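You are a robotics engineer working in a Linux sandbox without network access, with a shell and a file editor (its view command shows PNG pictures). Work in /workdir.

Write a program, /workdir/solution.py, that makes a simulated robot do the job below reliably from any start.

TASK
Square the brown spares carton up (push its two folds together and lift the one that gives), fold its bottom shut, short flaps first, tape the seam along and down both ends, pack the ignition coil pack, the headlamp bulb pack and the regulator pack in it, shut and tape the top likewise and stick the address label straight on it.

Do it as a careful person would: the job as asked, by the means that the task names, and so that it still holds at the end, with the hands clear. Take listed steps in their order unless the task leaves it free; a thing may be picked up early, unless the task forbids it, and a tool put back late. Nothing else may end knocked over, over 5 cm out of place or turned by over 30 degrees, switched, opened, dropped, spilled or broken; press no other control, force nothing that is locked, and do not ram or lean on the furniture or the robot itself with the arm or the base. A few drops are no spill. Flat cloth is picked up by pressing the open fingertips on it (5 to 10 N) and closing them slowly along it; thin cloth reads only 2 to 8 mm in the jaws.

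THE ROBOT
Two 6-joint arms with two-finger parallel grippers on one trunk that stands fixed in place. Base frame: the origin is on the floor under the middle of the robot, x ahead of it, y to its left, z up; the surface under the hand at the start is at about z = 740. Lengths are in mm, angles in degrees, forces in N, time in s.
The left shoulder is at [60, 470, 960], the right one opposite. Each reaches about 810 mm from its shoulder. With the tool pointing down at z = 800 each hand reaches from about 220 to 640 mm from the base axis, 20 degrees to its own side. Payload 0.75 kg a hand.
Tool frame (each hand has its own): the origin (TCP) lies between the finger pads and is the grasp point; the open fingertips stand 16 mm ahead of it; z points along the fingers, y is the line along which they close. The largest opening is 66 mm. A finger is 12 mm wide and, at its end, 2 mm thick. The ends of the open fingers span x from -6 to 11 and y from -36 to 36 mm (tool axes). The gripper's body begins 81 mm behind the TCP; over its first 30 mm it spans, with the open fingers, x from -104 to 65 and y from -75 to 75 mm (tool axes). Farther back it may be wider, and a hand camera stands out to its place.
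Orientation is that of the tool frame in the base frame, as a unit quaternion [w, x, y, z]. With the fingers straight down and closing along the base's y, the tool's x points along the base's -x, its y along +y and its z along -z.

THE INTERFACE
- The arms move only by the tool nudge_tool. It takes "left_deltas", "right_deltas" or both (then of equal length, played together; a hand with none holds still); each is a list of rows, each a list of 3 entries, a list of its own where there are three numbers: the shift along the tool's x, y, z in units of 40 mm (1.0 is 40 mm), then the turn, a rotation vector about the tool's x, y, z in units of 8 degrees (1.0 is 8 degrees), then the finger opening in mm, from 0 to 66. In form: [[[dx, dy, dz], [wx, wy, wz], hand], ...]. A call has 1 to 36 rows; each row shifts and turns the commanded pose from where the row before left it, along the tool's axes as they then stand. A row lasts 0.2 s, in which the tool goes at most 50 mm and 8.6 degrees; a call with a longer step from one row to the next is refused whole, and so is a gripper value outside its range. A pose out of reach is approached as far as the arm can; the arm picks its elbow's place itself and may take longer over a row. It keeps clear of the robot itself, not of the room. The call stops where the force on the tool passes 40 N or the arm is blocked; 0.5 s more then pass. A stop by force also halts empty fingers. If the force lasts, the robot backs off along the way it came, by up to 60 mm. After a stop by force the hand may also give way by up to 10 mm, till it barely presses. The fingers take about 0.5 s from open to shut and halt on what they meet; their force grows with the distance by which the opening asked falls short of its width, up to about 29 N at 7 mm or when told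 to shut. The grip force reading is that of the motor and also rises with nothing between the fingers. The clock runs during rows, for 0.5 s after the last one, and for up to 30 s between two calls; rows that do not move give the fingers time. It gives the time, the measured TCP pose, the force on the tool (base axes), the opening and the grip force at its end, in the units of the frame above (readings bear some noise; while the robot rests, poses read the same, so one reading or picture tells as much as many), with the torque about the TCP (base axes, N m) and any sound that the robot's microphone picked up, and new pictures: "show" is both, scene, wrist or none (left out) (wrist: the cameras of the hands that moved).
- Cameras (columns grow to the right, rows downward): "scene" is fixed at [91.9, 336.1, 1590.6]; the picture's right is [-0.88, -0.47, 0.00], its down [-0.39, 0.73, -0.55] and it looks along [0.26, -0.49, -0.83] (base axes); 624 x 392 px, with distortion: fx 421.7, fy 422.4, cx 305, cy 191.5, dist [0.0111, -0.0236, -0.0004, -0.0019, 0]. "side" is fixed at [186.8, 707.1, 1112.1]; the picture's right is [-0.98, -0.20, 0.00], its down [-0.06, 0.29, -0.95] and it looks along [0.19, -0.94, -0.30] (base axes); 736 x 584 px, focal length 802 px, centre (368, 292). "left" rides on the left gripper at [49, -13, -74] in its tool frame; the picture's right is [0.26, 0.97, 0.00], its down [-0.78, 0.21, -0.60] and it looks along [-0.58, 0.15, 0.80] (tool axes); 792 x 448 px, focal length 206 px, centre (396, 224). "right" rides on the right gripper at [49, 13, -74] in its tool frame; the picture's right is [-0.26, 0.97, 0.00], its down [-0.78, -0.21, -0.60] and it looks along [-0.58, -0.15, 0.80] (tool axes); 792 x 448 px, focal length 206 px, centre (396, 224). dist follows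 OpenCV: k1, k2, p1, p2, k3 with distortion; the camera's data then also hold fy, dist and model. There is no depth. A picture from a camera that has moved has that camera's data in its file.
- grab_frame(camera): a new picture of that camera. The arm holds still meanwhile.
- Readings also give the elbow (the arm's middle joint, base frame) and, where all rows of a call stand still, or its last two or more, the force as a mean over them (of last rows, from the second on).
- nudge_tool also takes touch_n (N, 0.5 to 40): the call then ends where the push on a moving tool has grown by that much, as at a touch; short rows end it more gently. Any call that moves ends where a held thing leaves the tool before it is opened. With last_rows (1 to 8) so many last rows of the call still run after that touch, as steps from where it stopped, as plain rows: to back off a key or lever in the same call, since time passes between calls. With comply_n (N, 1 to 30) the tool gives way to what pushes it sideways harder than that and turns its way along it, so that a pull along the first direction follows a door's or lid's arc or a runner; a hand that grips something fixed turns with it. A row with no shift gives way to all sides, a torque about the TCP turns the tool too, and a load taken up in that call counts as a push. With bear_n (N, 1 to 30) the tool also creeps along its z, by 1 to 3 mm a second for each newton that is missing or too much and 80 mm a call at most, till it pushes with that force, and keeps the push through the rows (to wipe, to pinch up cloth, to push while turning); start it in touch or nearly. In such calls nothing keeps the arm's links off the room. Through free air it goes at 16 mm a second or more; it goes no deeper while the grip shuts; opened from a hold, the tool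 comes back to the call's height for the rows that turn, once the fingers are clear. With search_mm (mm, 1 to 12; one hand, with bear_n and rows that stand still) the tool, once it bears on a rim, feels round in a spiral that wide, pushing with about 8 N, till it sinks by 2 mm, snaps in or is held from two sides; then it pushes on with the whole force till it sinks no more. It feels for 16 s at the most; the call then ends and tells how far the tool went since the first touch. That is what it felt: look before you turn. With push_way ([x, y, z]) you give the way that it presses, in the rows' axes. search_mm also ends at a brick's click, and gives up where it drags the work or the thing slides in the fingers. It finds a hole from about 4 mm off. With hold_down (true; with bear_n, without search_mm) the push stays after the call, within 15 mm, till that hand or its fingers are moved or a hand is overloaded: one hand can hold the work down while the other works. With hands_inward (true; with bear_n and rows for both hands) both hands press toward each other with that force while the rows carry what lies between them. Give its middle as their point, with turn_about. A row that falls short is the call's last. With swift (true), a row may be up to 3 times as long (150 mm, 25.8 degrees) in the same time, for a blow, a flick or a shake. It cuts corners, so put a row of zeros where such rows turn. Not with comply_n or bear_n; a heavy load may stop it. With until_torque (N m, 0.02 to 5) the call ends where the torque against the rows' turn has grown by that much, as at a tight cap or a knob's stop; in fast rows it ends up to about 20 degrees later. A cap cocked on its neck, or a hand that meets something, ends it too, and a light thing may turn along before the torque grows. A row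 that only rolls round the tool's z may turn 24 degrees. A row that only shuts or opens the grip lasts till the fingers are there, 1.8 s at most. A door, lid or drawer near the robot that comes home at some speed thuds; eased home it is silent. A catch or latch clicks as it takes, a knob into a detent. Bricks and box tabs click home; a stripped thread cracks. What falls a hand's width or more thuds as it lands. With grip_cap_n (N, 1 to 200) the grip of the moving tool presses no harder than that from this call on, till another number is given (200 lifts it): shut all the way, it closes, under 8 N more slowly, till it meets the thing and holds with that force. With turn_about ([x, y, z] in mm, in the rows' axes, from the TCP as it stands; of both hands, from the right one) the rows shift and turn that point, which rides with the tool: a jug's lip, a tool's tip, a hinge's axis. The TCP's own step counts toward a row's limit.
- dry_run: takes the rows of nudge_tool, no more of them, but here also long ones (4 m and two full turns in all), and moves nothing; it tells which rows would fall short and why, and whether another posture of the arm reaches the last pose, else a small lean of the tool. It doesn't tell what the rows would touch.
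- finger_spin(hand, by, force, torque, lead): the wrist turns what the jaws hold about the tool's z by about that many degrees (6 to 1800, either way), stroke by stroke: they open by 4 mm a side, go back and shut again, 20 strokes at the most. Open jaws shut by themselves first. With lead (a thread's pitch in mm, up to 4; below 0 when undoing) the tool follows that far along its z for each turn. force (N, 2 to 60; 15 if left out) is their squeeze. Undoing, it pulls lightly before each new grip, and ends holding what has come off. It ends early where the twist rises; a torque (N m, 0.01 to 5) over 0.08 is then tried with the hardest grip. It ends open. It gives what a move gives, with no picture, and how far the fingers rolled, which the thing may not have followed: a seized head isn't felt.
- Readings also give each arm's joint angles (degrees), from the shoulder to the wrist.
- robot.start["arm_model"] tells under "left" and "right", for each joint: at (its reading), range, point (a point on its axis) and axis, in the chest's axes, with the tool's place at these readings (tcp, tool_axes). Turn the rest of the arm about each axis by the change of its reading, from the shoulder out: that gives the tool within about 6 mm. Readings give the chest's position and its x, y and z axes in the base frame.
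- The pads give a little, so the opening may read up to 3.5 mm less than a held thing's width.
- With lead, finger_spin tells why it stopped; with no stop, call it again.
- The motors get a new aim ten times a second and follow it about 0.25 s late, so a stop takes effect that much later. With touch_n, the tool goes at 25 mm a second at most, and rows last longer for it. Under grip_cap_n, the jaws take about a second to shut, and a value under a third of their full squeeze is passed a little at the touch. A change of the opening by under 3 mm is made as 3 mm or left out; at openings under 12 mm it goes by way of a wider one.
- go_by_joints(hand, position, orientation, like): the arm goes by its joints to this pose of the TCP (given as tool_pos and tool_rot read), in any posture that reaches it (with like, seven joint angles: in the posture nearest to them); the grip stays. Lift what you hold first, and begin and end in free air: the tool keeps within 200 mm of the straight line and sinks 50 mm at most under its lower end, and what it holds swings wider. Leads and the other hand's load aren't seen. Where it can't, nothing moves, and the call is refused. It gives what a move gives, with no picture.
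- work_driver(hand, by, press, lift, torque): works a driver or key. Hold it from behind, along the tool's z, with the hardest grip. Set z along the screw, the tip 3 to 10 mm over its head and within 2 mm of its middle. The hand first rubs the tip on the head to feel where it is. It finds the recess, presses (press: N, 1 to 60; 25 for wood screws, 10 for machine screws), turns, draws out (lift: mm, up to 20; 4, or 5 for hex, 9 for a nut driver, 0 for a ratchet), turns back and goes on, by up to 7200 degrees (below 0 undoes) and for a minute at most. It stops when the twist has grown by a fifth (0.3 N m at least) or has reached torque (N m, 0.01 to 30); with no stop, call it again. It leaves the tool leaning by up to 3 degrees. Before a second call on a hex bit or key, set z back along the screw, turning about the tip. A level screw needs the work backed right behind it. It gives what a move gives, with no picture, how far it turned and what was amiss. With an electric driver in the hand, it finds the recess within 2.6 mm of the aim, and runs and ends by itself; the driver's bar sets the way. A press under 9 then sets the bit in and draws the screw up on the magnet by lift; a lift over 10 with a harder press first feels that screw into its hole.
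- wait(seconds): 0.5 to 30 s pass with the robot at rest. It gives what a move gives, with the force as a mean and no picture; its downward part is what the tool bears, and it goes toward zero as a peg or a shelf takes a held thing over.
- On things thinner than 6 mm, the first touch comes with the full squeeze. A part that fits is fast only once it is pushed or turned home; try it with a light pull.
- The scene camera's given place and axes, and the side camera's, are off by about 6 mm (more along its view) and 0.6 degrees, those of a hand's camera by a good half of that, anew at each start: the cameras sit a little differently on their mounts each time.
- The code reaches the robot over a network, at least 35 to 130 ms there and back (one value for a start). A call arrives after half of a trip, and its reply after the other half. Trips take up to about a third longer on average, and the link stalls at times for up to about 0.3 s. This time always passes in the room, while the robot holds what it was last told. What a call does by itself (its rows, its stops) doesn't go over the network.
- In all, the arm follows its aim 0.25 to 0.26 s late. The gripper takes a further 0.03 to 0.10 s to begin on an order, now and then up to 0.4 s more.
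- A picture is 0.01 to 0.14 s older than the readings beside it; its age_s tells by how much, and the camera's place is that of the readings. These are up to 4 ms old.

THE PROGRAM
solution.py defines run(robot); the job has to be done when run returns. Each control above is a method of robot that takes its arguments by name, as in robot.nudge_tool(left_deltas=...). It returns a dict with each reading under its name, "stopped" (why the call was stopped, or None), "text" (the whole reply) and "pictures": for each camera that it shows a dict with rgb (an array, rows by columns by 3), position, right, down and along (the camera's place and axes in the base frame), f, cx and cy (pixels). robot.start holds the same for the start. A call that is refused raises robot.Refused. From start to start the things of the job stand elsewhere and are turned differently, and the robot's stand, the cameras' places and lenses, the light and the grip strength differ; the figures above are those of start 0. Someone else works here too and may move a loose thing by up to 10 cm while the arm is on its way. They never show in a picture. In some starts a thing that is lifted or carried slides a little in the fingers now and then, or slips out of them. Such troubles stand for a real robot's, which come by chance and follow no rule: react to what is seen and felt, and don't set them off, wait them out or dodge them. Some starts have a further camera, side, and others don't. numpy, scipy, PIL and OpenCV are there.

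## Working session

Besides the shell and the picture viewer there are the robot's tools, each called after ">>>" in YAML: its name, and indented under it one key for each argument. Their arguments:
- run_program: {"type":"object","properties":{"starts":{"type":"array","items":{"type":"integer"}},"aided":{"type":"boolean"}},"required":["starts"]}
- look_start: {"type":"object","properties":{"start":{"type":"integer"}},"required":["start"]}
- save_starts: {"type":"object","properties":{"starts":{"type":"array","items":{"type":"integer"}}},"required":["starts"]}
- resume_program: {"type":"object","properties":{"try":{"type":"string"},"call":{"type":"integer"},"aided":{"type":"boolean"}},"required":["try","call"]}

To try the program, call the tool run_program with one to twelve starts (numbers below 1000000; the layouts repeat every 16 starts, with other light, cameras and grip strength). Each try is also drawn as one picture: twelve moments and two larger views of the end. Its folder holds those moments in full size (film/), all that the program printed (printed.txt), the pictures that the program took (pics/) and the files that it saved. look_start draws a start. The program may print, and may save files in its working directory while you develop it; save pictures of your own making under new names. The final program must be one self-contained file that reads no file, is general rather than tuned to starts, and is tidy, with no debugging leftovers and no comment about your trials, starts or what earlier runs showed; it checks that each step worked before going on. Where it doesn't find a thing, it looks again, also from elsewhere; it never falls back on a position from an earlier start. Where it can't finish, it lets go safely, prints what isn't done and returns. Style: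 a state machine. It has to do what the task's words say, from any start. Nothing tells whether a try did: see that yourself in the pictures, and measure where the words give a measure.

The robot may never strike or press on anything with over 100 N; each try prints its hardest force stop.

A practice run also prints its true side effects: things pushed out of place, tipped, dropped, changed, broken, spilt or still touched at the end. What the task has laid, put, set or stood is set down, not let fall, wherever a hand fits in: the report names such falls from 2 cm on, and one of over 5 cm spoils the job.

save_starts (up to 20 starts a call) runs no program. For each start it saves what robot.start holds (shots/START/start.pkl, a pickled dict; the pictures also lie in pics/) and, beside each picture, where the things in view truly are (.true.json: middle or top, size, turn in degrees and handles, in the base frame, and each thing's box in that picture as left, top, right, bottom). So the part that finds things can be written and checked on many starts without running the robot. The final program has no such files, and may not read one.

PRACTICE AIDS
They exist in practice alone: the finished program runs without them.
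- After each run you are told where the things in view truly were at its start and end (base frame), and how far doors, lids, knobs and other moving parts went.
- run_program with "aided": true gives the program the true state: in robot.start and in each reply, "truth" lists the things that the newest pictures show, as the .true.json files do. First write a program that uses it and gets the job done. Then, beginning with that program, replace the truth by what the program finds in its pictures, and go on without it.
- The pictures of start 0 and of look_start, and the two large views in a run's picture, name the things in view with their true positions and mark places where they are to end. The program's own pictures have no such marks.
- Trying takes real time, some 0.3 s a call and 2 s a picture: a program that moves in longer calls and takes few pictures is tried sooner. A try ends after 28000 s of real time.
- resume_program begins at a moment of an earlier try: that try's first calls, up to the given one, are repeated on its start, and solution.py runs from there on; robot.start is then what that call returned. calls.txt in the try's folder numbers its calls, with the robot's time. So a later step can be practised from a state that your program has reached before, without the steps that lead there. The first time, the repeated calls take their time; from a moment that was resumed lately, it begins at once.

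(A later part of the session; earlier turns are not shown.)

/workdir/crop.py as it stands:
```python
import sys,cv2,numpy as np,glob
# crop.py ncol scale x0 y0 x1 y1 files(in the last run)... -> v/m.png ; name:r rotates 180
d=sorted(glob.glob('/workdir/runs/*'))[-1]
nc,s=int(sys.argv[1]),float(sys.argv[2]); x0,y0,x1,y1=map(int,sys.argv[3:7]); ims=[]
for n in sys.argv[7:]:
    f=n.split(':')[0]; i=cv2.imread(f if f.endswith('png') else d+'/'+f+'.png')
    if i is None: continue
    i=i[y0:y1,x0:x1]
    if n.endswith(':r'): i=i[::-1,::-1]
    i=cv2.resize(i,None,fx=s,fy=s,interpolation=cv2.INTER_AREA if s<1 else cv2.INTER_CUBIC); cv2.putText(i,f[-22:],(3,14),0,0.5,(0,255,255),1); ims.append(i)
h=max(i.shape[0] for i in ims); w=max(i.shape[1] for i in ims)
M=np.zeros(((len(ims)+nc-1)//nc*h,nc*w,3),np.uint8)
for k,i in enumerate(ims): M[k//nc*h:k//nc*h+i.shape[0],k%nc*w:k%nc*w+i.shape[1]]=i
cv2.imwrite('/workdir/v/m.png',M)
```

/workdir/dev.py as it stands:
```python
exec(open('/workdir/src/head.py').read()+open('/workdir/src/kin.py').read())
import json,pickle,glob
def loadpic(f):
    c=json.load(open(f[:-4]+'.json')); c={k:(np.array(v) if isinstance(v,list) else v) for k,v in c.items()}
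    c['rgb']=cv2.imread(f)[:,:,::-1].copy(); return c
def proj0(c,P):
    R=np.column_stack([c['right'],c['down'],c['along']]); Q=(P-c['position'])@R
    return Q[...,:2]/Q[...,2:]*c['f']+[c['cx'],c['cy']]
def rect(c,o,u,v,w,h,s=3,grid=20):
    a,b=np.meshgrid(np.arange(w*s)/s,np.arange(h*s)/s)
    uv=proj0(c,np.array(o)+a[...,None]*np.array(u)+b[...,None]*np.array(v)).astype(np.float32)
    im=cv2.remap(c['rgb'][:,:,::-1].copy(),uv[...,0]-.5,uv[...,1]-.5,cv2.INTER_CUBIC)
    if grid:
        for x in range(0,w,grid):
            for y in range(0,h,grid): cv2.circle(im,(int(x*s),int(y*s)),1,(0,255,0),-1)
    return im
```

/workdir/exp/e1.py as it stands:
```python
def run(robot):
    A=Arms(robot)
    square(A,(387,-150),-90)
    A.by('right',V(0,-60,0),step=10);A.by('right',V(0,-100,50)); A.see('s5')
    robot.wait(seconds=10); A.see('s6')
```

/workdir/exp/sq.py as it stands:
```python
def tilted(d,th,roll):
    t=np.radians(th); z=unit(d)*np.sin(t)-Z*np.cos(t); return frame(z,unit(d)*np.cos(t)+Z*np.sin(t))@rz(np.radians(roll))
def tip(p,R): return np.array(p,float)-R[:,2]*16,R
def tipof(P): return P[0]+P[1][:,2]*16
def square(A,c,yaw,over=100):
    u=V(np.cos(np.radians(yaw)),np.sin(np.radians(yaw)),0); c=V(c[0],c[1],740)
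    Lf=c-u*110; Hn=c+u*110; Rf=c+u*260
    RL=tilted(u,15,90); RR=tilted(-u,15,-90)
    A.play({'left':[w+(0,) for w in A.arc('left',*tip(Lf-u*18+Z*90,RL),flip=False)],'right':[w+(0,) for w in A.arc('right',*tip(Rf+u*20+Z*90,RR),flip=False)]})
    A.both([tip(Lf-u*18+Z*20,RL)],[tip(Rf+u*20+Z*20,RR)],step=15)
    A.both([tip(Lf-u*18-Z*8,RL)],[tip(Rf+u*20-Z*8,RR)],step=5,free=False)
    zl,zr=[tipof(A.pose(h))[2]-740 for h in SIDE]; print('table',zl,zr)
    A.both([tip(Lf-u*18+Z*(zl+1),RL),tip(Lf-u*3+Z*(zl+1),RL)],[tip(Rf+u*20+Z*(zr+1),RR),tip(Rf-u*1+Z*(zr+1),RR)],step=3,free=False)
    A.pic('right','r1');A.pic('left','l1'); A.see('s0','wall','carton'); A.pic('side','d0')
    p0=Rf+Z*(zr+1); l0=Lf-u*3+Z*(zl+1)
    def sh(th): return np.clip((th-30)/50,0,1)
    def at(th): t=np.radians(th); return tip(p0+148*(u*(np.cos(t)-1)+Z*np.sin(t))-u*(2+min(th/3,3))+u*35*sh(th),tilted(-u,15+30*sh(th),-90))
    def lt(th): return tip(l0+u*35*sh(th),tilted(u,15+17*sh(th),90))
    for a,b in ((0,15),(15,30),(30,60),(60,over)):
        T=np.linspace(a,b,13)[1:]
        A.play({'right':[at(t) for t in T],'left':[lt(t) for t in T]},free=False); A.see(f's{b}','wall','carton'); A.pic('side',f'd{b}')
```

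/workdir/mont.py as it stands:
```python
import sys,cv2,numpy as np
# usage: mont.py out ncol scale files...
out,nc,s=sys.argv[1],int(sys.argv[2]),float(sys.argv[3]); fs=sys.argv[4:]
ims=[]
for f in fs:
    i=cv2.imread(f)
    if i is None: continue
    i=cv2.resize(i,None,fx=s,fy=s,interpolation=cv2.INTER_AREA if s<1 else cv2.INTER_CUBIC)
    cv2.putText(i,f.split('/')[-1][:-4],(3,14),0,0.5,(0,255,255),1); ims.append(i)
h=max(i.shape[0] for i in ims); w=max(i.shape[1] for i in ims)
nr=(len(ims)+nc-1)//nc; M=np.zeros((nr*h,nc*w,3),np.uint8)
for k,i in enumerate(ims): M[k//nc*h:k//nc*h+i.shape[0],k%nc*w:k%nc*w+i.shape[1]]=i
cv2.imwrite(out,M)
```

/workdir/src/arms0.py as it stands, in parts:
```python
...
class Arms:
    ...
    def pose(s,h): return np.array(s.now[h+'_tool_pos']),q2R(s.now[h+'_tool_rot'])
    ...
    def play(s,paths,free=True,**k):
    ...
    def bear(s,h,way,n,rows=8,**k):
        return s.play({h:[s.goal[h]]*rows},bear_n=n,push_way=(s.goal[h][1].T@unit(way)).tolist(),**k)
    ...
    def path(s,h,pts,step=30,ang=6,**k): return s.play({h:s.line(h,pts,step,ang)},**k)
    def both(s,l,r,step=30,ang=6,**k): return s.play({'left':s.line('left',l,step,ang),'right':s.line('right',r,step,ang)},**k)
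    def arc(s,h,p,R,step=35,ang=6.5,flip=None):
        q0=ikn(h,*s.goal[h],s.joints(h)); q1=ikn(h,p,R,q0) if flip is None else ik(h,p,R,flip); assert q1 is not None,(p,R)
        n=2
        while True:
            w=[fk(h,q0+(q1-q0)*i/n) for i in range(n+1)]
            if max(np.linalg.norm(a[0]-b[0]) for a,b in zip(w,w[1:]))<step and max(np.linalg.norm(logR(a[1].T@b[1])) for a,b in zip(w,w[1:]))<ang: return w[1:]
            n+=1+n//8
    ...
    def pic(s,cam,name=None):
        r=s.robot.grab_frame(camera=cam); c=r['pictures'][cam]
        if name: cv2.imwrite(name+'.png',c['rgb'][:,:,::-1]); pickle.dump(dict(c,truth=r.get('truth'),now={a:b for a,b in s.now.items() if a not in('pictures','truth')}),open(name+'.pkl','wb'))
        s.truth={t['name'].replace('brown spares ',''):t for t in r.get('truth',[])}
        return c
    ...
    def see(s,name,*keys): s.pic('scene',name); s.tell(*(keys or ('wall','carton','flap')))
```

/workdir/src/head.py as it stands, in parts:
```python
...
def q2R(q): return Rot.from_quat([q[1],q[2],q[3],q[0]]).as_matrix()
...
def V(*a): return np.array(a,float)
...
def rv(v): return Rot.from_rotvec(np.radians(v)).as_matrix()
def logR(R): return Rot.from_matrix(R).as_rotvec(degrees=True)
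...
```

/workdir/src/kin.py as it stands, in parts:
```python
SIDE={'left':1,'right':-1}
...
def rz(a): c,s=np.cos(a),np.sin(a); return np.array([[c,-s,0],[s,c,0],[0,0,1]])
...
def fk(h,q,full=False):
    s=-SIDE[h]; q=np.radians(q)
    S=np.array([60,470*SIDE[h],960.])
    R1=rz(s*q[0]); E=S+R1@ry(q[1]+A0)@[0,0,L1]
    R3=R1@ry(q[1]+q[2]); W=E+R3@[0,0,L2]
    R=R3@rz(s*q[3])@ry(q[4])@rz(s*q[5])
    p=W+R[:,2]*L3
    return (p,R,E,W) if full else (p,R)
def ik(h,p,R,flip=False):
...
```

View /workdir/v/m.png

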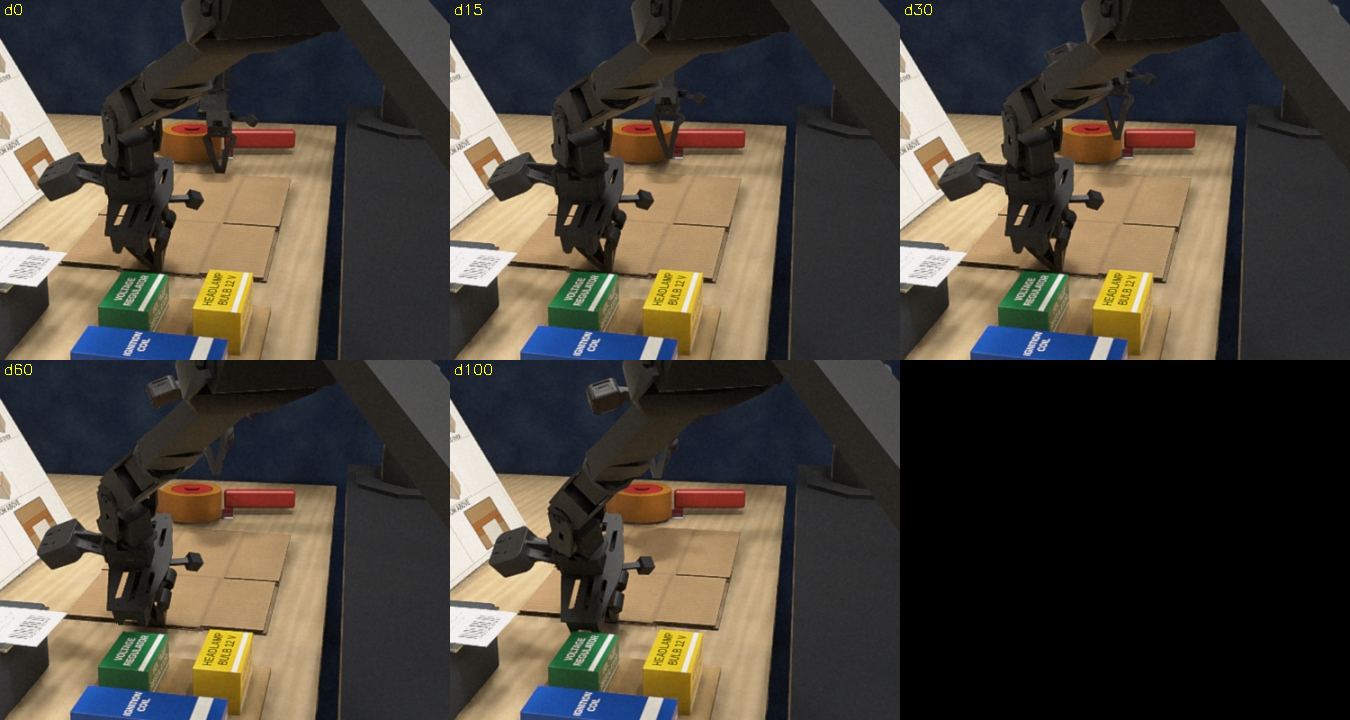

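```bash
cd /workdir && cat > src/devlog.py <<'E'
_LOG=open('log.txt','w') if os.path.basename(os.getcwd())!='workdir' else None
_print=print
def print(*a): _print(*a,file=_LOG,flush=True)
E
cat > b.sh <<'E'
#!/bin/bash
cd /workdir; cat src/head.py src/devlog.py src/kin.py src/arms0.py "$@" > solution.py; python3 -m py_compile solution.py
E
cat > last.sh <<'E'
#!/bin/bash
d=$(ls -d /workdir/runs/* | tail -1); echo $d; cut -c1-200 $d/log.txt | tail -n +${1:-1}; tail -5 $d/printed.txt
E
python3 - <<'E'
s=open('exp/sq.py').read()
a=s.index("    A.both([tip(Lf-u*18-Z*8")
s=s[:a]+'''    A.both([tip(Lf-u*18-Z*3,RL)],[tip(Rf+u*20-Z*2,RR)],step=4,free=False)
    zl,zr=[tipof(A.pose(h))[2]-740 for h in SIDE]; print('table',zl,zr)
    A.both([tip(Lf-u*18+Z*(zl+1),RL),tip(Lf+u*2+Z*(zl+1),RL)],[tip(Rf+u*20+Z*(zr+1),RR),tip(Rf+u*2+Z*(zr+1),RR)],step=3,free=False)
    A.bear('right',-u,6,14)
    A.pic('right','r1');A.pic('left','l1'); A.see('s0','wall','carton'); A.pic('side','d0')
    p0=tipof(A.goal['right']); l0=tipof(A.goal['left'])
    def sh(th): return np.clip((th-30)/50,0,1)
    def at(th): t=np.radians(th); return tip(p0+148*(u*(np.cos(t)-1)+Z*np.sin(t))-u*min(th/3,2)+u*35*sh(th),tilted(-u,15+30*sh(th),-90))
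    def lt(th): return tip(l0+u*35*sh(th),tilted(u,15+17*sh(th),90))
    for a,b in ((0,15),(15,30),(30,60),(60,over)):
        T=np.linspace(a,b,13)[1:]
        A.play({'right':[at(t) for t in T],'left':[lt(t) for t in T]},free=False); A.see(f's{b}','wall','carton'); A.pic('side',f'd{b}')
'''
open('exp/sq.py','w').write(s)
E
./b.sh exp/sq.py exp/e1.py
```

```text
(no output)
```

>>> run_program:
  starts: [0]
  aided: true

```text
start 0: the program ran to its end; ended at 37 s after 26 calls; force stops 1, the hardest at 66 N; side effects: none; picture: runs/015_start0/film.png
truly, at the start (base frame, mm): brown spares carton middle [387.0, -150.0, 742.0], turned -90.0 degrees; ignition coil pack middle [332.0, 198.0, 770.0], turned -90.0 degrees; brown spares carton inside top [342.0, -150.0, 818.0], turned -90.0 degrees; headlamp bulb pack middle [287.0, 90.0, 771.0], turned -90.0 degrees; regulator pack middle [377.0, 90.0, 767.0], turned -90.0 degrees; address label middle [506.0, 120.0, 815.0], turned -90.0 degrees; small goods board middle [332.0, 130.0, 744.0], turned -90.0 degrees; label feeder middle [532.0, 120.0, 777.0], turned -90.0 degrees; brown spares carton left bottom flap middle [302.0, -115.0, 748.0], turned to 0.0 degrees (shut 90.0, open 0.0); brown spares carton front bottom flap middle [298.0, -150.0, 742.0], turned to 0.0 degrees (shut 90.0, open 0.0); brown spares carton left wall middle [387.0, -115.0, 748.0], turned to 2.0 degrees (shut 90.0, open 0.0); brown spares carton left top flap middle [472.0, -115.0, 748.0], turned to 0.0 degrees (shut 90.0, open 0.0); brown spares carton back bottom flap middle [298.0, -300.0, 751.0], turned to 0.0 degrees (shut 90.0, open 0.0); brown spares carton back wall middle [387.0, -300.0,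 751.0], turned to 178.0 degrees (shut 90.0, open 0.0); brown spares carton front top flap middle [476.0, -150.0, 742.0], turned to 0.0 degrees (shut 90.0, open 0.0); brown spares carton back top flap middle [476.0, -300.0, 751.0], turned to 0.0 degrees (shut 90.0, open 0.0)
truly, at the end (base frame, mm): brown spares carton middle [392.0, -150.0, 742.0], turned -88.0 degrees; ignition coil pack middle [332.0, 198.0, 770.0], turned -90.0 degrees; brown spares carton inside top [347.0, -151.0, 818.0], turned -88.0 degrees; headlamp bulb pack middle [287.0, 90.0, 771.0], turned -90.0 degrees; regulator pack middle [377.0, 90.0, 767.0], turned -90.0 degrees; address label middle [506.0, 120.0, 815.0], turned -90.0 degrees; brown spares carton left wall middle [391.0, -115.0, 748.0], turned to 2.0 degrees (shut 90.0, open 0.0); brown spares carton left top flap middle [476.0, -113.0, 748.0], turned to 0.2 degrees (shut 90.0, open 0.0); brown spares carton left bottom flap middle [306.0, -117.0, 748.0], turned to 0.0 degrees (shut 90.0, open 0.0); brown spares carton front top flap middle [481.0, -148.0, 742.0], turned to 0.1 degrees (shut 90.0, open 0.0); brown spares carton front bottom flap middle [303.0, -153.0, 742.0], turned to 0.3 degrees (shut 90.0, open 0.0); red tape gun middle [417.0, -550.0, 769.0], turned 10.0 degrees; small goods board middle [332.0, 130.0, 744.0], turned -90.0 degrees; label feeder middle [532.0, 120.0, 777.0], turned -90.0 degrees; brown spares carton back wall middle [396.0, -300.0, 751.0], turned to 178.0 degrees (shut 90.0, open 0.0); brown spares carton back top flap middle [485.0, -297.0, 751.0], turned to 0.4 degrees (shut 90.0, open 0.0)
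truly, parts that move: brown spares carton left bottom flap turns from 90 (shut) to 0 (open) degrees: 0 at the start, 0 to 0 on the way, 0 at the end; brown spares carton front bottom flap turns from 90 (shut) to 0 (open) degrees: 0 at the start, 0 to 0.3 on the way, 0.3 at the end; brown spares carton left wall turns from 90 (shut) to 0 (open) degrees: 2 at the start, 2 to 2 on the way, 2 at the end; brown spares carton left top flap turns from 90 (shut) to 0 (open) degrees: 0 at the start, 0 to 0.2 on the way, 0.2 at the end; brown spares carton back bottom flap turns from 90 (shut) to 0 (open) degrees: 0 at the start, 0 to 0 on the way, -0 at the end; brown spares carton back wall turns from 90 (shut) to 0 (open) degrees: 178 at the start, 178 to 178 on the way, 178 at the end; brown spares carton front top flap turns from 90 (shut) to 0 (open) degrees: 0 at the start, 0 to 0.1 on the way, 0.1 at the end; brown spares carton back top flap turns from 90 (shut) to 0 (open) degrees: 0 at the start, 0 to 0.4 on the way, 0.4 at the end
```

```bash
cd /workdir && ./last.sh 5; python3 crop.py 3 0.9 150 100 650 500 d0 d15 d30 d60 d100
```

```text
/workdir/runs/015_start0
6.3 l [389.6 -19.8 755.1] err [ 2.6 -1.9  2.6] [-0.2 -0.3  0.2] F [-5.4  7.5  3.9] g 0.0 21.4 
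6.3 r [ 385.7 -433.4  757.3] err [-1.3  0.7  3.8] [0.3 0.3 0.5] F [-16.   -1.6  28. ] g 0.0 22.6 
table -0.3418733085545682 1.866452122685132
8.7 l [389.7 -36.6 756. ] err [ 2.7  1.3 -0.1] [ 0.5 -0.3 -0.2] F [-9.1 15.8  3.6] g 0.0 21.4 
8.7 r [ 388.  -417.7  757.9] err [ 1.  -1.6 -0.4] [-0.2 -0.1  0.1] F [ 1.6 -1.3 -3.2] g 0.0 22.4 
12.1 r [ 389.3 -416.7  757.8] err [ 2.3 -0.6 -0.5] [-0.4 -0.3 -1.3] F [ 3.3 -8.2 -2.3] g 0.0 22.7 
   TRUTH back wall:178; carton:[387.0, -148.0, 742.0] yaw -90.0 tilt 0 [740.0, 744.0]; left wall:2; right wall:2
15.4 r [ 390.6 -412.2  795.1] err [ 3.6 -4.9 -1.5] [-0.7 -0.  -0.7] F [-1.3 -7.8 -6.7] g 0.0 22.8 
15.4 l [390.9 -34.7 754.9] err [ 3.9  3.2 -1.2] [0.6 0.2 0.3] F [ 7.6 -7.3 -0.1] g 0.0 21.5 
   TRUTH back wall:178; carton:[388.0, -147.0, 753.0] yaw -89.0 tilt 6 [740.0, 765.0]; left wall:2; right wall:2
18.5 r [ 392.7 -404.7  831.8] err [  5.7 -12.2  -0.5] [-1.1 -0.4 -1.6] F [ -0.5 -12.6  -4.8] g 0.0 22.9 
18.5 l [390.9 -34.2 754.9] err [ 3.9  3.7 -1.2] [0.6 0.2 0.3] F [ 9.3 -7.5 -1.5] g 0.0 21.3 
   TRUTH back wall:178; carton:[389.0, -146.0, 763.0] yaw -89.0 tilt 11 [740.0, 787.0]; left wall:2; right wall:2
21.7 r [ 401.5 -392.3  886.9] err [ 14.5 -28.4   2.4] [-2.7 -2.2 -3.4] F [ -0.9 -19.4   3.7] g 0.0 22.7 
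21.7 l [391.5 -32.4 753.6] err [ 4.5 23.8 -1.5] [4.2 2.5 0.1] F [-5.8 19.5 21.2] g 0.0 20.9 
   TRUTH back wall:178; carton:[391.0, -141.0, 780.0] yaw -88.0 tilt 20 [740.0, 819.0]; left wall:2; right wall:2
22.9 r [ 402.3 -396.7  885.7] err [  15.3 -115.9  -14.2] [-13.7  -1.3  -4.1] F [ 2.6 -3.7 -1.4] g 0.0 22.6 stopped in row 3 (left hand): the force on the tool passed its limit at 66 N (the readings ar
22.9 l [391.6 -33.  755.1] err [ 4.6 35.5  0.9] [10.   2.5 -0.7] F [-1.4  3.7  2.6] g 0.0 0.0 stopped in row 3 (left hand): the force on the tool passed its limit at 66 N (the readings are from after 
   TRUTH back wall:178; carton:[392.0, -143.0, 778.0] yaw -88.0 tilt 19 [740.0, 816.0]; left wall:2; right wall:2
24.9 r [ 401.8 -452.5  888.8] err [-0.5  4.2  3.1] [ 0.3 -0.5  0.6] F [-7.   3.6  1.2] g 0.0 23.1 
26.2 r [ 402.1 -558.   933. ] err [-0.2 -1.3 -2.7] [ 0.2 -0.1 -0.2] F [-6.1  6.1 -0.1] g 0.0 22.7 
   TRUTH back T:0; back wall:178; carton:[392.0, -150.0, 742.0] yaw -88.0 tilt 0 [740.0, 743.0]; front B:0; front T:0; left B:0; left T:0; left wall:2
   TRUTH back T:0; back wall:178; carton:[392.0, -150.0, 742.0] yaw -88.0 tilt 0 [740.0, 743.0]; front B:0; front T:0; left B:0; left T:0; left wall:2
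```

View /workdir/v/m.png

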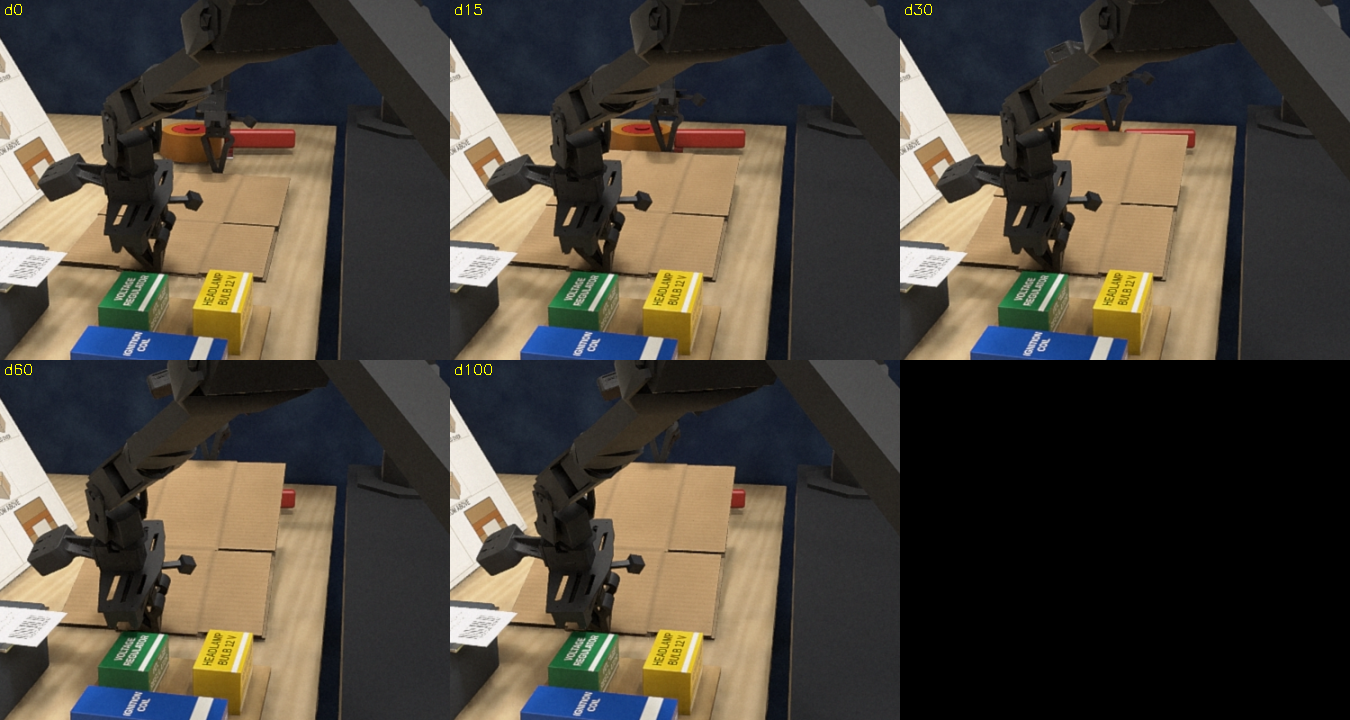

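```bash
cd /workdir && python3 crop.py 2 2.2 240 150 560 340 l1 r1; cp v/m.png v/m1.png; python3 crop.py 1 3 230 270 520 400 d0; python3 mont.py v/m2.png 1 1 v/m1.png v/m.png
```

```text
(no output)
```

View /workdir/v/m2.png

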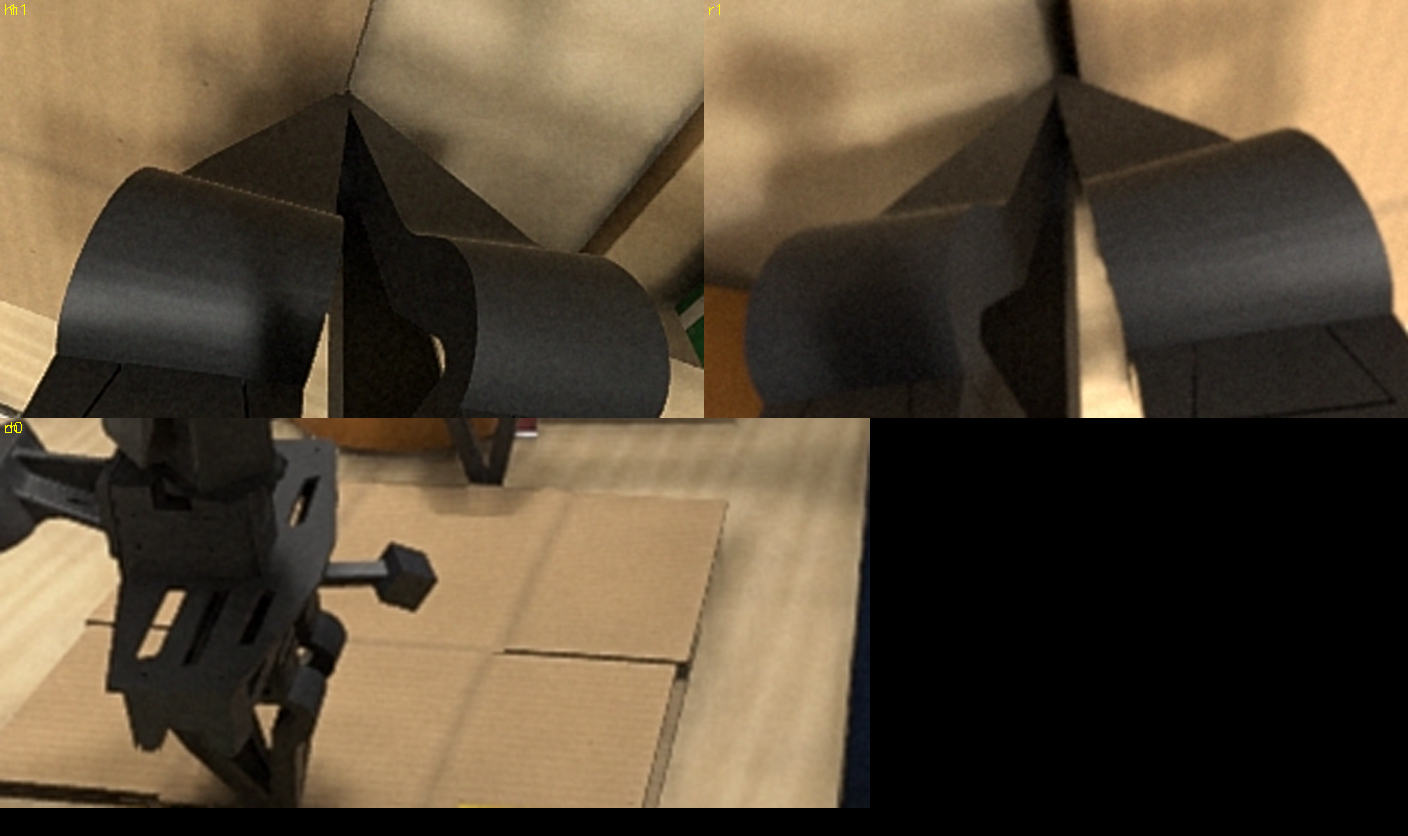

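```bash
cd /workdir && cat > exp/e1.py <<'E'
def opened(A): return A.truth['carton left wall']['now'] if 'carton left wall' in A.truth else 180-A.truth['carton back wall']['now']
def run(robot):
    A=Arms(robot); c=V(387,-150,740); u=-Y
    for k,(tl,tr,zl,zr) in enumerate([(26,30,1,9),(26,30,1,2),(5,5,1,2)]):
        print('== config',tl,tr,zl,zr)
        Lf=c-u*110; Rf=c+u*260; RL=tilted(u,tl,90); RR=tilted(-u,tr,-90)
        A.play({'left':[w+(0,) for w in A.arc('left',*tip(Lf-u*12+Z*60,RL),flip=False)],'right':[w+(0,) for w in A.arc('right',*tip(Rf+u*15+Z*60,RR),flip=False)]})
        A.both([tip(Lf-u*12+Z*14,RL)],[tip(Rf+u*15+Z*18,RR)],step=15)
        A.both([tip(Lf-u*12+Z*zl,RL),tip(Lf+u*5+Z*zl,RL)],[tip(Rf+u*15+Z*(zr+2),RR),tip(Rf+u*3+Z*(zr+2),RR)],step=3,free=False)
        for n in (10,20,30):
            A.bear('right',-u,n,10); A.see(f's{k}{n}','wall','carton')
            if opened(A)>6: break
        A.pic('right',f'r{k}'); A.pic('left',f'l{k}')
        if opened(A)>6: return
        g=A.goal['right']; A.play({'right':[(g[0]+Z*2*i,g[1]) for i in range(1,11)]},bear_n=28,push_way=(g[1].T@-u).tolist()); A.see(f't{k}','wall','carton')
        if opened(A)>6: return
        A.both([(A.pose('left')[0]-u*10,),(A.pose('left')[0]-u*10+Z*40,)],[(A.pose('right')[0]+u*15,),(A.pose('right')[0]+u*15+Z*20,)],step=8); A.see(f'u{k}','wall','carton')
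        t=A.truth['carton']; c=V(*t['centre'][:2],740); u=rz(np.radians(t['yaw']))@X
E
./b.sh exp/sq.py exp/e1.py
```

```text
(no output)
```

>>> run_program:
  starts: [0]
  aided: true

```text
start 0: the program ran to its end; ended at 18 s after 13 calls; force stops 0; side effects: pk carton is still touched; pk carton right is still touched; pk carton left is still touched; pk label is still touched; pk carton back is still touched; picture: runs/016_start0/film.png
truly, at the start (base frame, mm): brown spares carton middle [387.0, -150.0, 742.0], turned -90.0 degrees; ignition coil pack middle [332.0, 198.0, 770.0], turned -90.0 degrees; brown spares carton inside top [342.0, -150.0, 818.0], turned -90.0 degrees; headlamp bulb pack middle [287.0, 90.0, 771.0], turned -90.0 degrees; regulator pack middle [377.0, 90.0, 767.0], turned -90.0 degrees; address label middle [506.0, 120.0, 815.0], turned -90.0 degrees; small goods board middle [332.0, 130.0, 744.0], turned -90.0 degrees; label feeder middle [532.0, 120.0, 777.0], turned -90.0 degrees; brown spares carton left bottom flap middle [302.0, -115.0, 748.0], turned to 0.0 degrees (shut 90.0, open 0.0); brown spares carton front bottom flap middle [298.0, -150.0, 742.0], turned to 0.0 degrees (shut 90.0, open 0.0); brown spares carton left wall middle [387.0, -115.0, 748.0], turned to 2.0 degrees (shut 90.0, open 0.0); brown spares carton left top flap middle [472.0, -115.0, 748.0], turned to 0.0 degrees (shut 90.0, open 0.0); brown spares carton back bottom flap middle [298.0, -300.0, 751.0], turned to 0.0 degrees (shut 90.0, open 0.0); brown spares carton back wall middle [387.0, -300.0, 751.0], turned to 178.0 degrees (shut 90.0, open 0.0); brown spares carton front top flap middle [476.0, -150.0,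 742.0], turned to 0.0 degrees (shut 90.0, open 0.0); brown spares carton back top flap middle [476.0, -300.0, 751.0], turned to 0.0 degrees (shut 90.0, open 0.0)
truly, at the end (base frame, mm): brown spares carton middle [418.0, -119.0, 742.0], turned -93.0 degrees; ignition coil pack middle [332.0, 198.0, 770.0], turned -90.0 degrees; brown spares carton inside top [374.0, -116.0, 818.0], turned -93.0 degrees; headlamp bulb pack middle [287.0, 90.0, 771.0], turned -90.0 degrees; regulator pack middle [377.0, 90.0, 767.0], turned -90.0 degrees; address label middle [506.0, 120.0, 815.0], turned -90.0 degrees; brown spares carton left wall middle [420.0, -83.0, 756.0], turned to 7.8 degrees (shut 90.0, open 0.0); brown spares carton right wall middle [408.0, -303.0, 752.0], turned to 7.8 degrees (shut 90.0, open 0.0); brown spares carton left top flap middle [505.0, -87.0, 756.0], turned to 0.0 degrees (shut 90.0, open 0.0); brown spares carton right bottom flap middle [323.0, -298.0, 752.0], turned to -0.0 degrees (shut 90.0, open 0.0); brown spares carton back wall middle [410.0, -267.0, 766.0], turned to 172.2 degrees (shut 90.0, open 0.0); brown spares carton left bottom flap middle [336.0, -78.0, 756.0], turned to 0.0 degrees (shut 90.0, open 0.0); brown spares carton back bottom flap middle [321.0, -262.0, 766.0], turned to 0.0 degrees (shut 90.0, open 0.0); brown spares carton front top flap middle [507.0, -124.0, 742.0], turned to 0.0 degrees (shut 90.0, open 0.0); brown spares carton back top flap middle [499.0, -272.0, 766.0], turned to 0.0 degrees (shut 90.0, open 0.0); brown spares carton front bottom flap middle [330.0, -113.0, 742.0], turned to 0.0 degrees (shut 90.0, open 0.0)
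truly, parts that move: brown spares carton left bottom flap turns from 90 (shut) to 0 (open) degrees: 0 at the start, 0 to 0 on the way, 0 at the end; brown spares carton front bottom flap turns from 90 (shut) to 0 (open) degrees: 0 at the start, 0 to 0 on the way, 0 at the end; brown spares carton left wall turns from 90 (shut) to 0 (open) degrees: 2 at the start, 2 to 7.8 on the way, 7.8 at the end; brown spares carton left top flap turns from 90 (shut) to 0 (open) degrees: 0 at the start, 0 to 0 on the way, 0 at the end; brown spares carton back bottom flap turns from 90 (shut) to 0 (open) degrees: 0 at the start, 0 to 0 on the way, 0 at the end; brown spares carton back wall turns from 90 (shut) to 0 (open) degrees: 178 at the start, 172.2 to 178 on the way, 172.2 at the end; brown spares carton front top flap turns from 90 (shut) to 0 (open) degrees: 0 at the start, 0 to 0 on the way, 0 at the end; brown spares carton back top flap turns from 90 (shut) to 0 (open) degrees: 0 at the start, 0 to 0 on the way, 0 at the end
```

```bash
cd /workdir && ./last.sh 1
```

```text
/workdir/runs/016_start0
== config 26 30 1 9
3.5 l [389.  -22.9 816.5] err [ 2.  -1.9  2.1] [-0.1 -0.4 -0. ] F [-3.2  5.2  2.5] g 0.0 22.1 
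3.5 r [ 388.  -429.   811.1] err [ 1.   4.  -2.8] [ 1.   0.1 -0.1] F [1.4 0.7 3.5] g 0.0 22.6 
4.8 l [382.7 -18.3 766.5] err [-4.3  2.7 -1.9] [ 0.5  0.8 -0.1] F [-4.1  4.1  3.6] g 0.0 21.7 
4.8 r [ 386.  -434.2  773.3] err [-1.  -1.2  1.4] [ 0.3 -0.2 -0.2] F [-1.5 -0.1  4. ] g 0.0 22.7 
7.5 l [391.4 -35.2 755.9] err [4.4 2.8 0.5] [ 0.1 -0.2  0.3] F [-8.7 13.6  5.7] g 0.0 21.4 
7.5 r [ 387.6 -420.9  766.1] err [0.6 0.1 1.2] [-0.3  0.1 -0.3] F [ 3.9 -2.5 -3.6] g 0.0 22.6 
10.1 r [ 390.2 -420.2  764.9] err [3.2 0.8 0. ] [-0.8 -0.4 -1.8] F [  3.7 -12.2   4.5] g 0.0 22.4 
   TRUTH back wall:178; carton:[388.0, -149.0, 742.0] yaw -90.0 tilt 0 [740.0, 744.0]; left wall:2
12.7 r [ 394.3 -412.4  763.8] err [ 7.3  3.8 -1.1] [-1.5 -0.9 -2.7] F [  1.  -20.3   2.7] g 0.0 23.2 
   TRUTH back wall:178; carton:[396.0, -142.0, 742.0] yaw -91.0 tilt 0 [740.0, 743.0]; left wall:2
15.5 r [ 398.4 -401.1  763.6] err [11.4  3.3 -1.3] [-1.8 -1.  -4.2] F [ 3.7  0.4 -0.2] g 0.0 23.2 stopped in row 10 (right hand): the arm was blocked; the commanded pose is now the measured one
   TRUTH back wall:178; carton:[406.0, -131.0, 742.0] yaw -92.0 tilt 0 [740.0, 744.0]; left wall:2
18.4 r [ 405. -386.  779.] err [ 6.6 15.1 -4.6] [-1.7 -0.1 -4.9] F [  3.4 -24.1  -5.7] g 0.0 23.7 
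   TRUTH back wall:172; carton:[418.0, -119.0, 742.0] yaw -93.0 tilt 0 [740.0, 744.0]; left wall:8; right wall:8
```

```bash
cd /workdir && cat > fitK.py <<'E'
from dev import *
np.set_printoptions(precision=2)
def jac(h,q):
    p,R=fk(h,q); J=[]
    for i in range(6):
        d=np.zeros(6); d[i]=0.01; a,B=fk(h,q+d); J.append(np.r_[(a-p)/1000/np.radians(.01),logR(B@R.T)/.01])
    return np.array(J).T
for f in sorted(glob.glob('runs/013*/fr.pkl')):
    s,D=pickle.load(open(f,'rb'))
    for h in SIDE:
        T=[];E=[]
        for d in D:
            n=d['now']; qm=ik(h,np.array(n[h+'_tool_pos']),q2R(n[h+'_tool_rot'])); qc=ik(h,*d['paths'][h][-1])
            T.append(jac(h,qm).T@np.r_[n[h+'_force'],n[h+'_wrist_torque']]); E.append(np.radians(qm-qc))
        T=np.array(T);E=np.array(E)
        print(h,'tau rms',T.std(0),'mean',T.mean(0),'K',np.array([np.polyfit(E[:,j],T[:,j],1)[0] for j in range(6)]).round(0),'r',np.array([np.corrcoef(E[:,j],T[:,j])[0,1] for j in range(6)]))
E
python3 fitK.py; python3 - <<'E'
import os; os.chdir('/workdir')
exec(open('fitK.py').read().split('for f in')[0])
for n in ('s010','s020','t0'):
    d=pickle.load(open(f'runs/016_start0/{n}.pkl','rb'))['now']
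    for h in SIDE:
        q=np.delete(d[h+'_joint angles'],2); print(n,h,d[h+'_tool_pos'],q,'F',d[h+'_force'],'tau',jac(h,q).T@np.r_[d[h+'_force'],d[h+'_wrist_torque']])
E
```

```text
left tau rms [0.62 0.77 2.33 0.22 1.46 0.09] mean [ 0.12  0.23  0.27 -0.01  0.21  0.02] K [ 68.  10. 204.   2. -14.   5.] r [ 0.65  0.1   0.72  0.08 -0.05  0.5 ]
right tau rms [0.7  0.53 2.58 0.38 1.66 0.12] mean [-0.17  0.3   0.51 -0.01  0.27 -0.01] K [-10.  -1. 220.   1. -85.   6.] r [-0.1  -0.03  0.79  0.04 -0.26  0.48]
left tau rms [0.63 0.76 2.48 0.31 1.58 0.1 ] mean [-0.04  0.27  0.29 -0.03  0.11 -0.  ] K [  2.   8. 210.  -2. -30.   7.] r [ 0.02  0.1   0.78 -0.03 -0.09  0.64]
right tau rms [0.9  1.02 3.16 0.4  2.13 0.12] mean [-0.12  0.16  0.25  0.08  0.26  0.01] K [  27.   -7.  208.   -9. -139.   13.] r [ 0.17 -0.07  0.79 -0.13 -0.34  0.76]
s010 left [392.0, -34.5, 755.8] [51.6 53.5 67.7 24.2 40.7 35.7] F [-6.9, 13.8, 7.0] tau [-1.09 -1.23  2.68 -0.5   2.1  -0.05]
s010 right [390.2, -420.2, 764.9] [ -8.3  26.3 125.2  46.5  42.1 -45.6] F [3.7, -12.2, 4.5] tau [-3.97 -2.48 -2.95 -0.83 -1.97 -0.17]
s020 left [401.2, -27.2, 755.7] [50.6 53.4 67.6 23.6 41.1 35.7] F [-5.1, 13.3, 7.7] tau [-1.93 -1.89  2.   -0.62  1.8  -0.08]
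s020 right [394.3, -412.4, 763.8] [ -6.5  26.2 125.3  47.6  40.2 -44.4] F [1.0, -20.3, 2.7] tau [-6.4  -1.35 -1.64 -1.78 -2.37 -0.31]
t0 left [428.3, -3.5, 755.8] [47.2 53.3 67.5 22.6 42.1 35.7] F [2.5, 4.4, 5.2] tau [-3.22 -2.74 -1.1  -0.71 -0.45  0.2 ]
t0 right [405.0, -386.0, 779.0] [ -0.7  22.7 125.9  48.2  36.1 -32.9] F [3.4, -24.1, -5.7] tau [-8.4   1.69 -0.23 -1.99 -3.29 -0.01]
```

```bash
cd /workdir && python3 - <<'E'
exec(open('fitK.py').read().split('for f in')[0])
for n,h,e,r in (('s30','right',[5.7,-12.2,-.5],[-1.1,-.4,-1.6]),('s60','right',[14.5,-28.4,2.4],[-2.7,-2.2,-3.4]),('s60','left',[4.5,23.8,-1.5],[4.2,2.5,.1])):
    d=pickle.load(open(f'runs/015_start0/{n}.pkl','rb'))['now']
    p=np.array(d[h+'_tool_pos']);R=q2R(d[h+'_tool_rot']); q=ik(h,p,R); g=ik(h,p-e,rv(-np.array(r))@R); J=jac(h,q)
    t=J.T@np.r_[d[h+'_force'],d[h+'_wrist_torque']]
    print(n,h,q,'dq',q-g,'F',d[h+'_force'],d[h+'_wrist_torque'],'tau',t,'K',t/np.radians(q-g))
s,D=pickle.load(open('runs/013_start0/fr.pkl','rb'))
h='left'
for d in D[:14]:
    n=d['now']; qm=ik(h,np.array(n[h+'_tool_pos']),q2R(n[h+'_tool_rot'])); qc=ik(h,*d['paths'][h][-1]); print(qm-qc,jac(h,qm).T@np.r_[n[h+'_force'],n[h+'_wrist_torque']],n[h+'_force'],n[h+'_wrist_torque'])
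E
```

```text
s30 right [  3.01  12.07 123.73  19.95  44.46  -9.83] dq [-1.5   0.27 -0.55 -1.52 -0.35  1.14] F [-0.5, -12.6, -4.8] [0.09, -0.02, 0.0] tau [-4.16  1.74  1.48 -1.79 -0.42 -0.  ] K [ 158.79  364.07 -152.86   67.25   68.26   -0.18]
s60 right [ -3.94   7.34 122.12  37.99  55.19 -24.71] dq [-3.48 -0.53 -1.01 -2.57 -1.62  0.94] F [-0.9, -19.4, 3.7] [-0.56, -0.03, 0.06] tau [-6.5  -1.34 -1.1  -2.66 -1.56 -0.1 ] K [106.99 144.68  62.64  59.32  55.07  -6.26]
s60 left [51.78 55.96 61.48 19.58 48.85 41.29] dq [-1.68 -0.61  0.39 -1.91  5.16  0.99] F [-5.8, 19.5, 21.2] [1.02, 0.73, -0.27] tau [-3.28 -7.56  0.66 -0.73  3.66  0.05] K [111.67 706.9   97.56  21.86  40.7    2.87]
[ 0.46  0.83 -0.47  0.27 -0.22  0.64] [ 0.16  0.2  -2.77  0.17 -2.11  0.12] [7.3, -6.8, -1.4] [-0.07, -0.08, 0.12]
[ 0.5   0.34  0.21 -0.09 -0.41  0.05] [ 0.56  0.83 -0.1   0.17 -0.66 -0.05] [0.8, -2.4, -2.8] [-0.01, -0.15, -0.07]
[ 0.39  0.24  0.46  0.16 -0.14  0.61] [0.06 0.88 0.75 0.01 0.09 0.09] [-0.6, 0.0, -2.2] [0.13, 0.01, 0.07]
[-0.14  0.17 -0.01  0.1   0.03  0.2 ] [ 0.44  0.08 -2.58 -0.32 -1.63 -0.03] [6.2, -6.1, 2.1] [0.04, 0.14, 0.0]
[ 0.45  0.37  0.25  0.17 -0.17  0.35] [ 1.09  0.77 -1.    0.48 -1.25  0.12] [2.6, -5.6, -1.2] [-0.17, -0.02, 0.05]
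[-0.25 -0.83  0.81 -0.   -0.36 -0.48] [-0.75  0.23  2.53  0.14  1.46 -0.09] [-4.1, 6.6, -4.0] [0.06, -0.08, -0.11]
[ 0.56 -0.54 -0.24 -0.25 -0.01 -0.09] [ 0.39 -1.05 -1.08 -0.17 -0.1  -0.14] [-0.1, -1.0, 3.3] [0.15, -0.02, -0.11]
[-0.02 -0.49  0.52 -0.21 -0.14  0.1 ] [-0.55  0.33  2.52  0.12  1.45 -0.07] [-3.8, 6.7, -1.5] [-0.11, 0.06, -0.09]
[-0.24 -0.25 -0.36 -0.21  0.29 -0.24] [-0.33 -0.45 -0.1  -0.16  0.29 -0.07] [0.3, 1.2, 1.6] [0.06, 0.15, -0.04]
[-0.18 -0.49  0.22  0.93  0.35 -1.08] [ 0.46 -0.68 -0.03  0.11  0.21  0.02] [-2.3, 0.0, 1.4] [0.01, -0.05, 0.06]
[-0.47 -0.64  0.99  0.86 -0.24 -0.77] [-0.77  0.44  2.46 -0.37  1.16 -0.05] [-4.3, 5.7, -1.9] [-0.05, -0.08, -0.05]
[-0.28  0.22  0.23  0.47 -0.23  0.24] [-0.42  0.07 -1.36  0.17 -0.73  0.19] [4.2, -2.2, 0.6] [-0.05, 0.2, 0.11]
[-0.01 -0.02  1.12  0.39 -0.8  -0.67] [ 0.25  1.18  1.91  0.02  0.48 -0.17] [-1.8, 0.8, -4.6] [0.02, -0.1, -0.16]
[ 0.04  0.2   1.09 -0.01 -0.48 -0.  ] [0.07 0.98 0.96 0.06 0.13 0.1 ] [0.0, -0.7, -2.8] [0.1, 0.03, 0.12]
```

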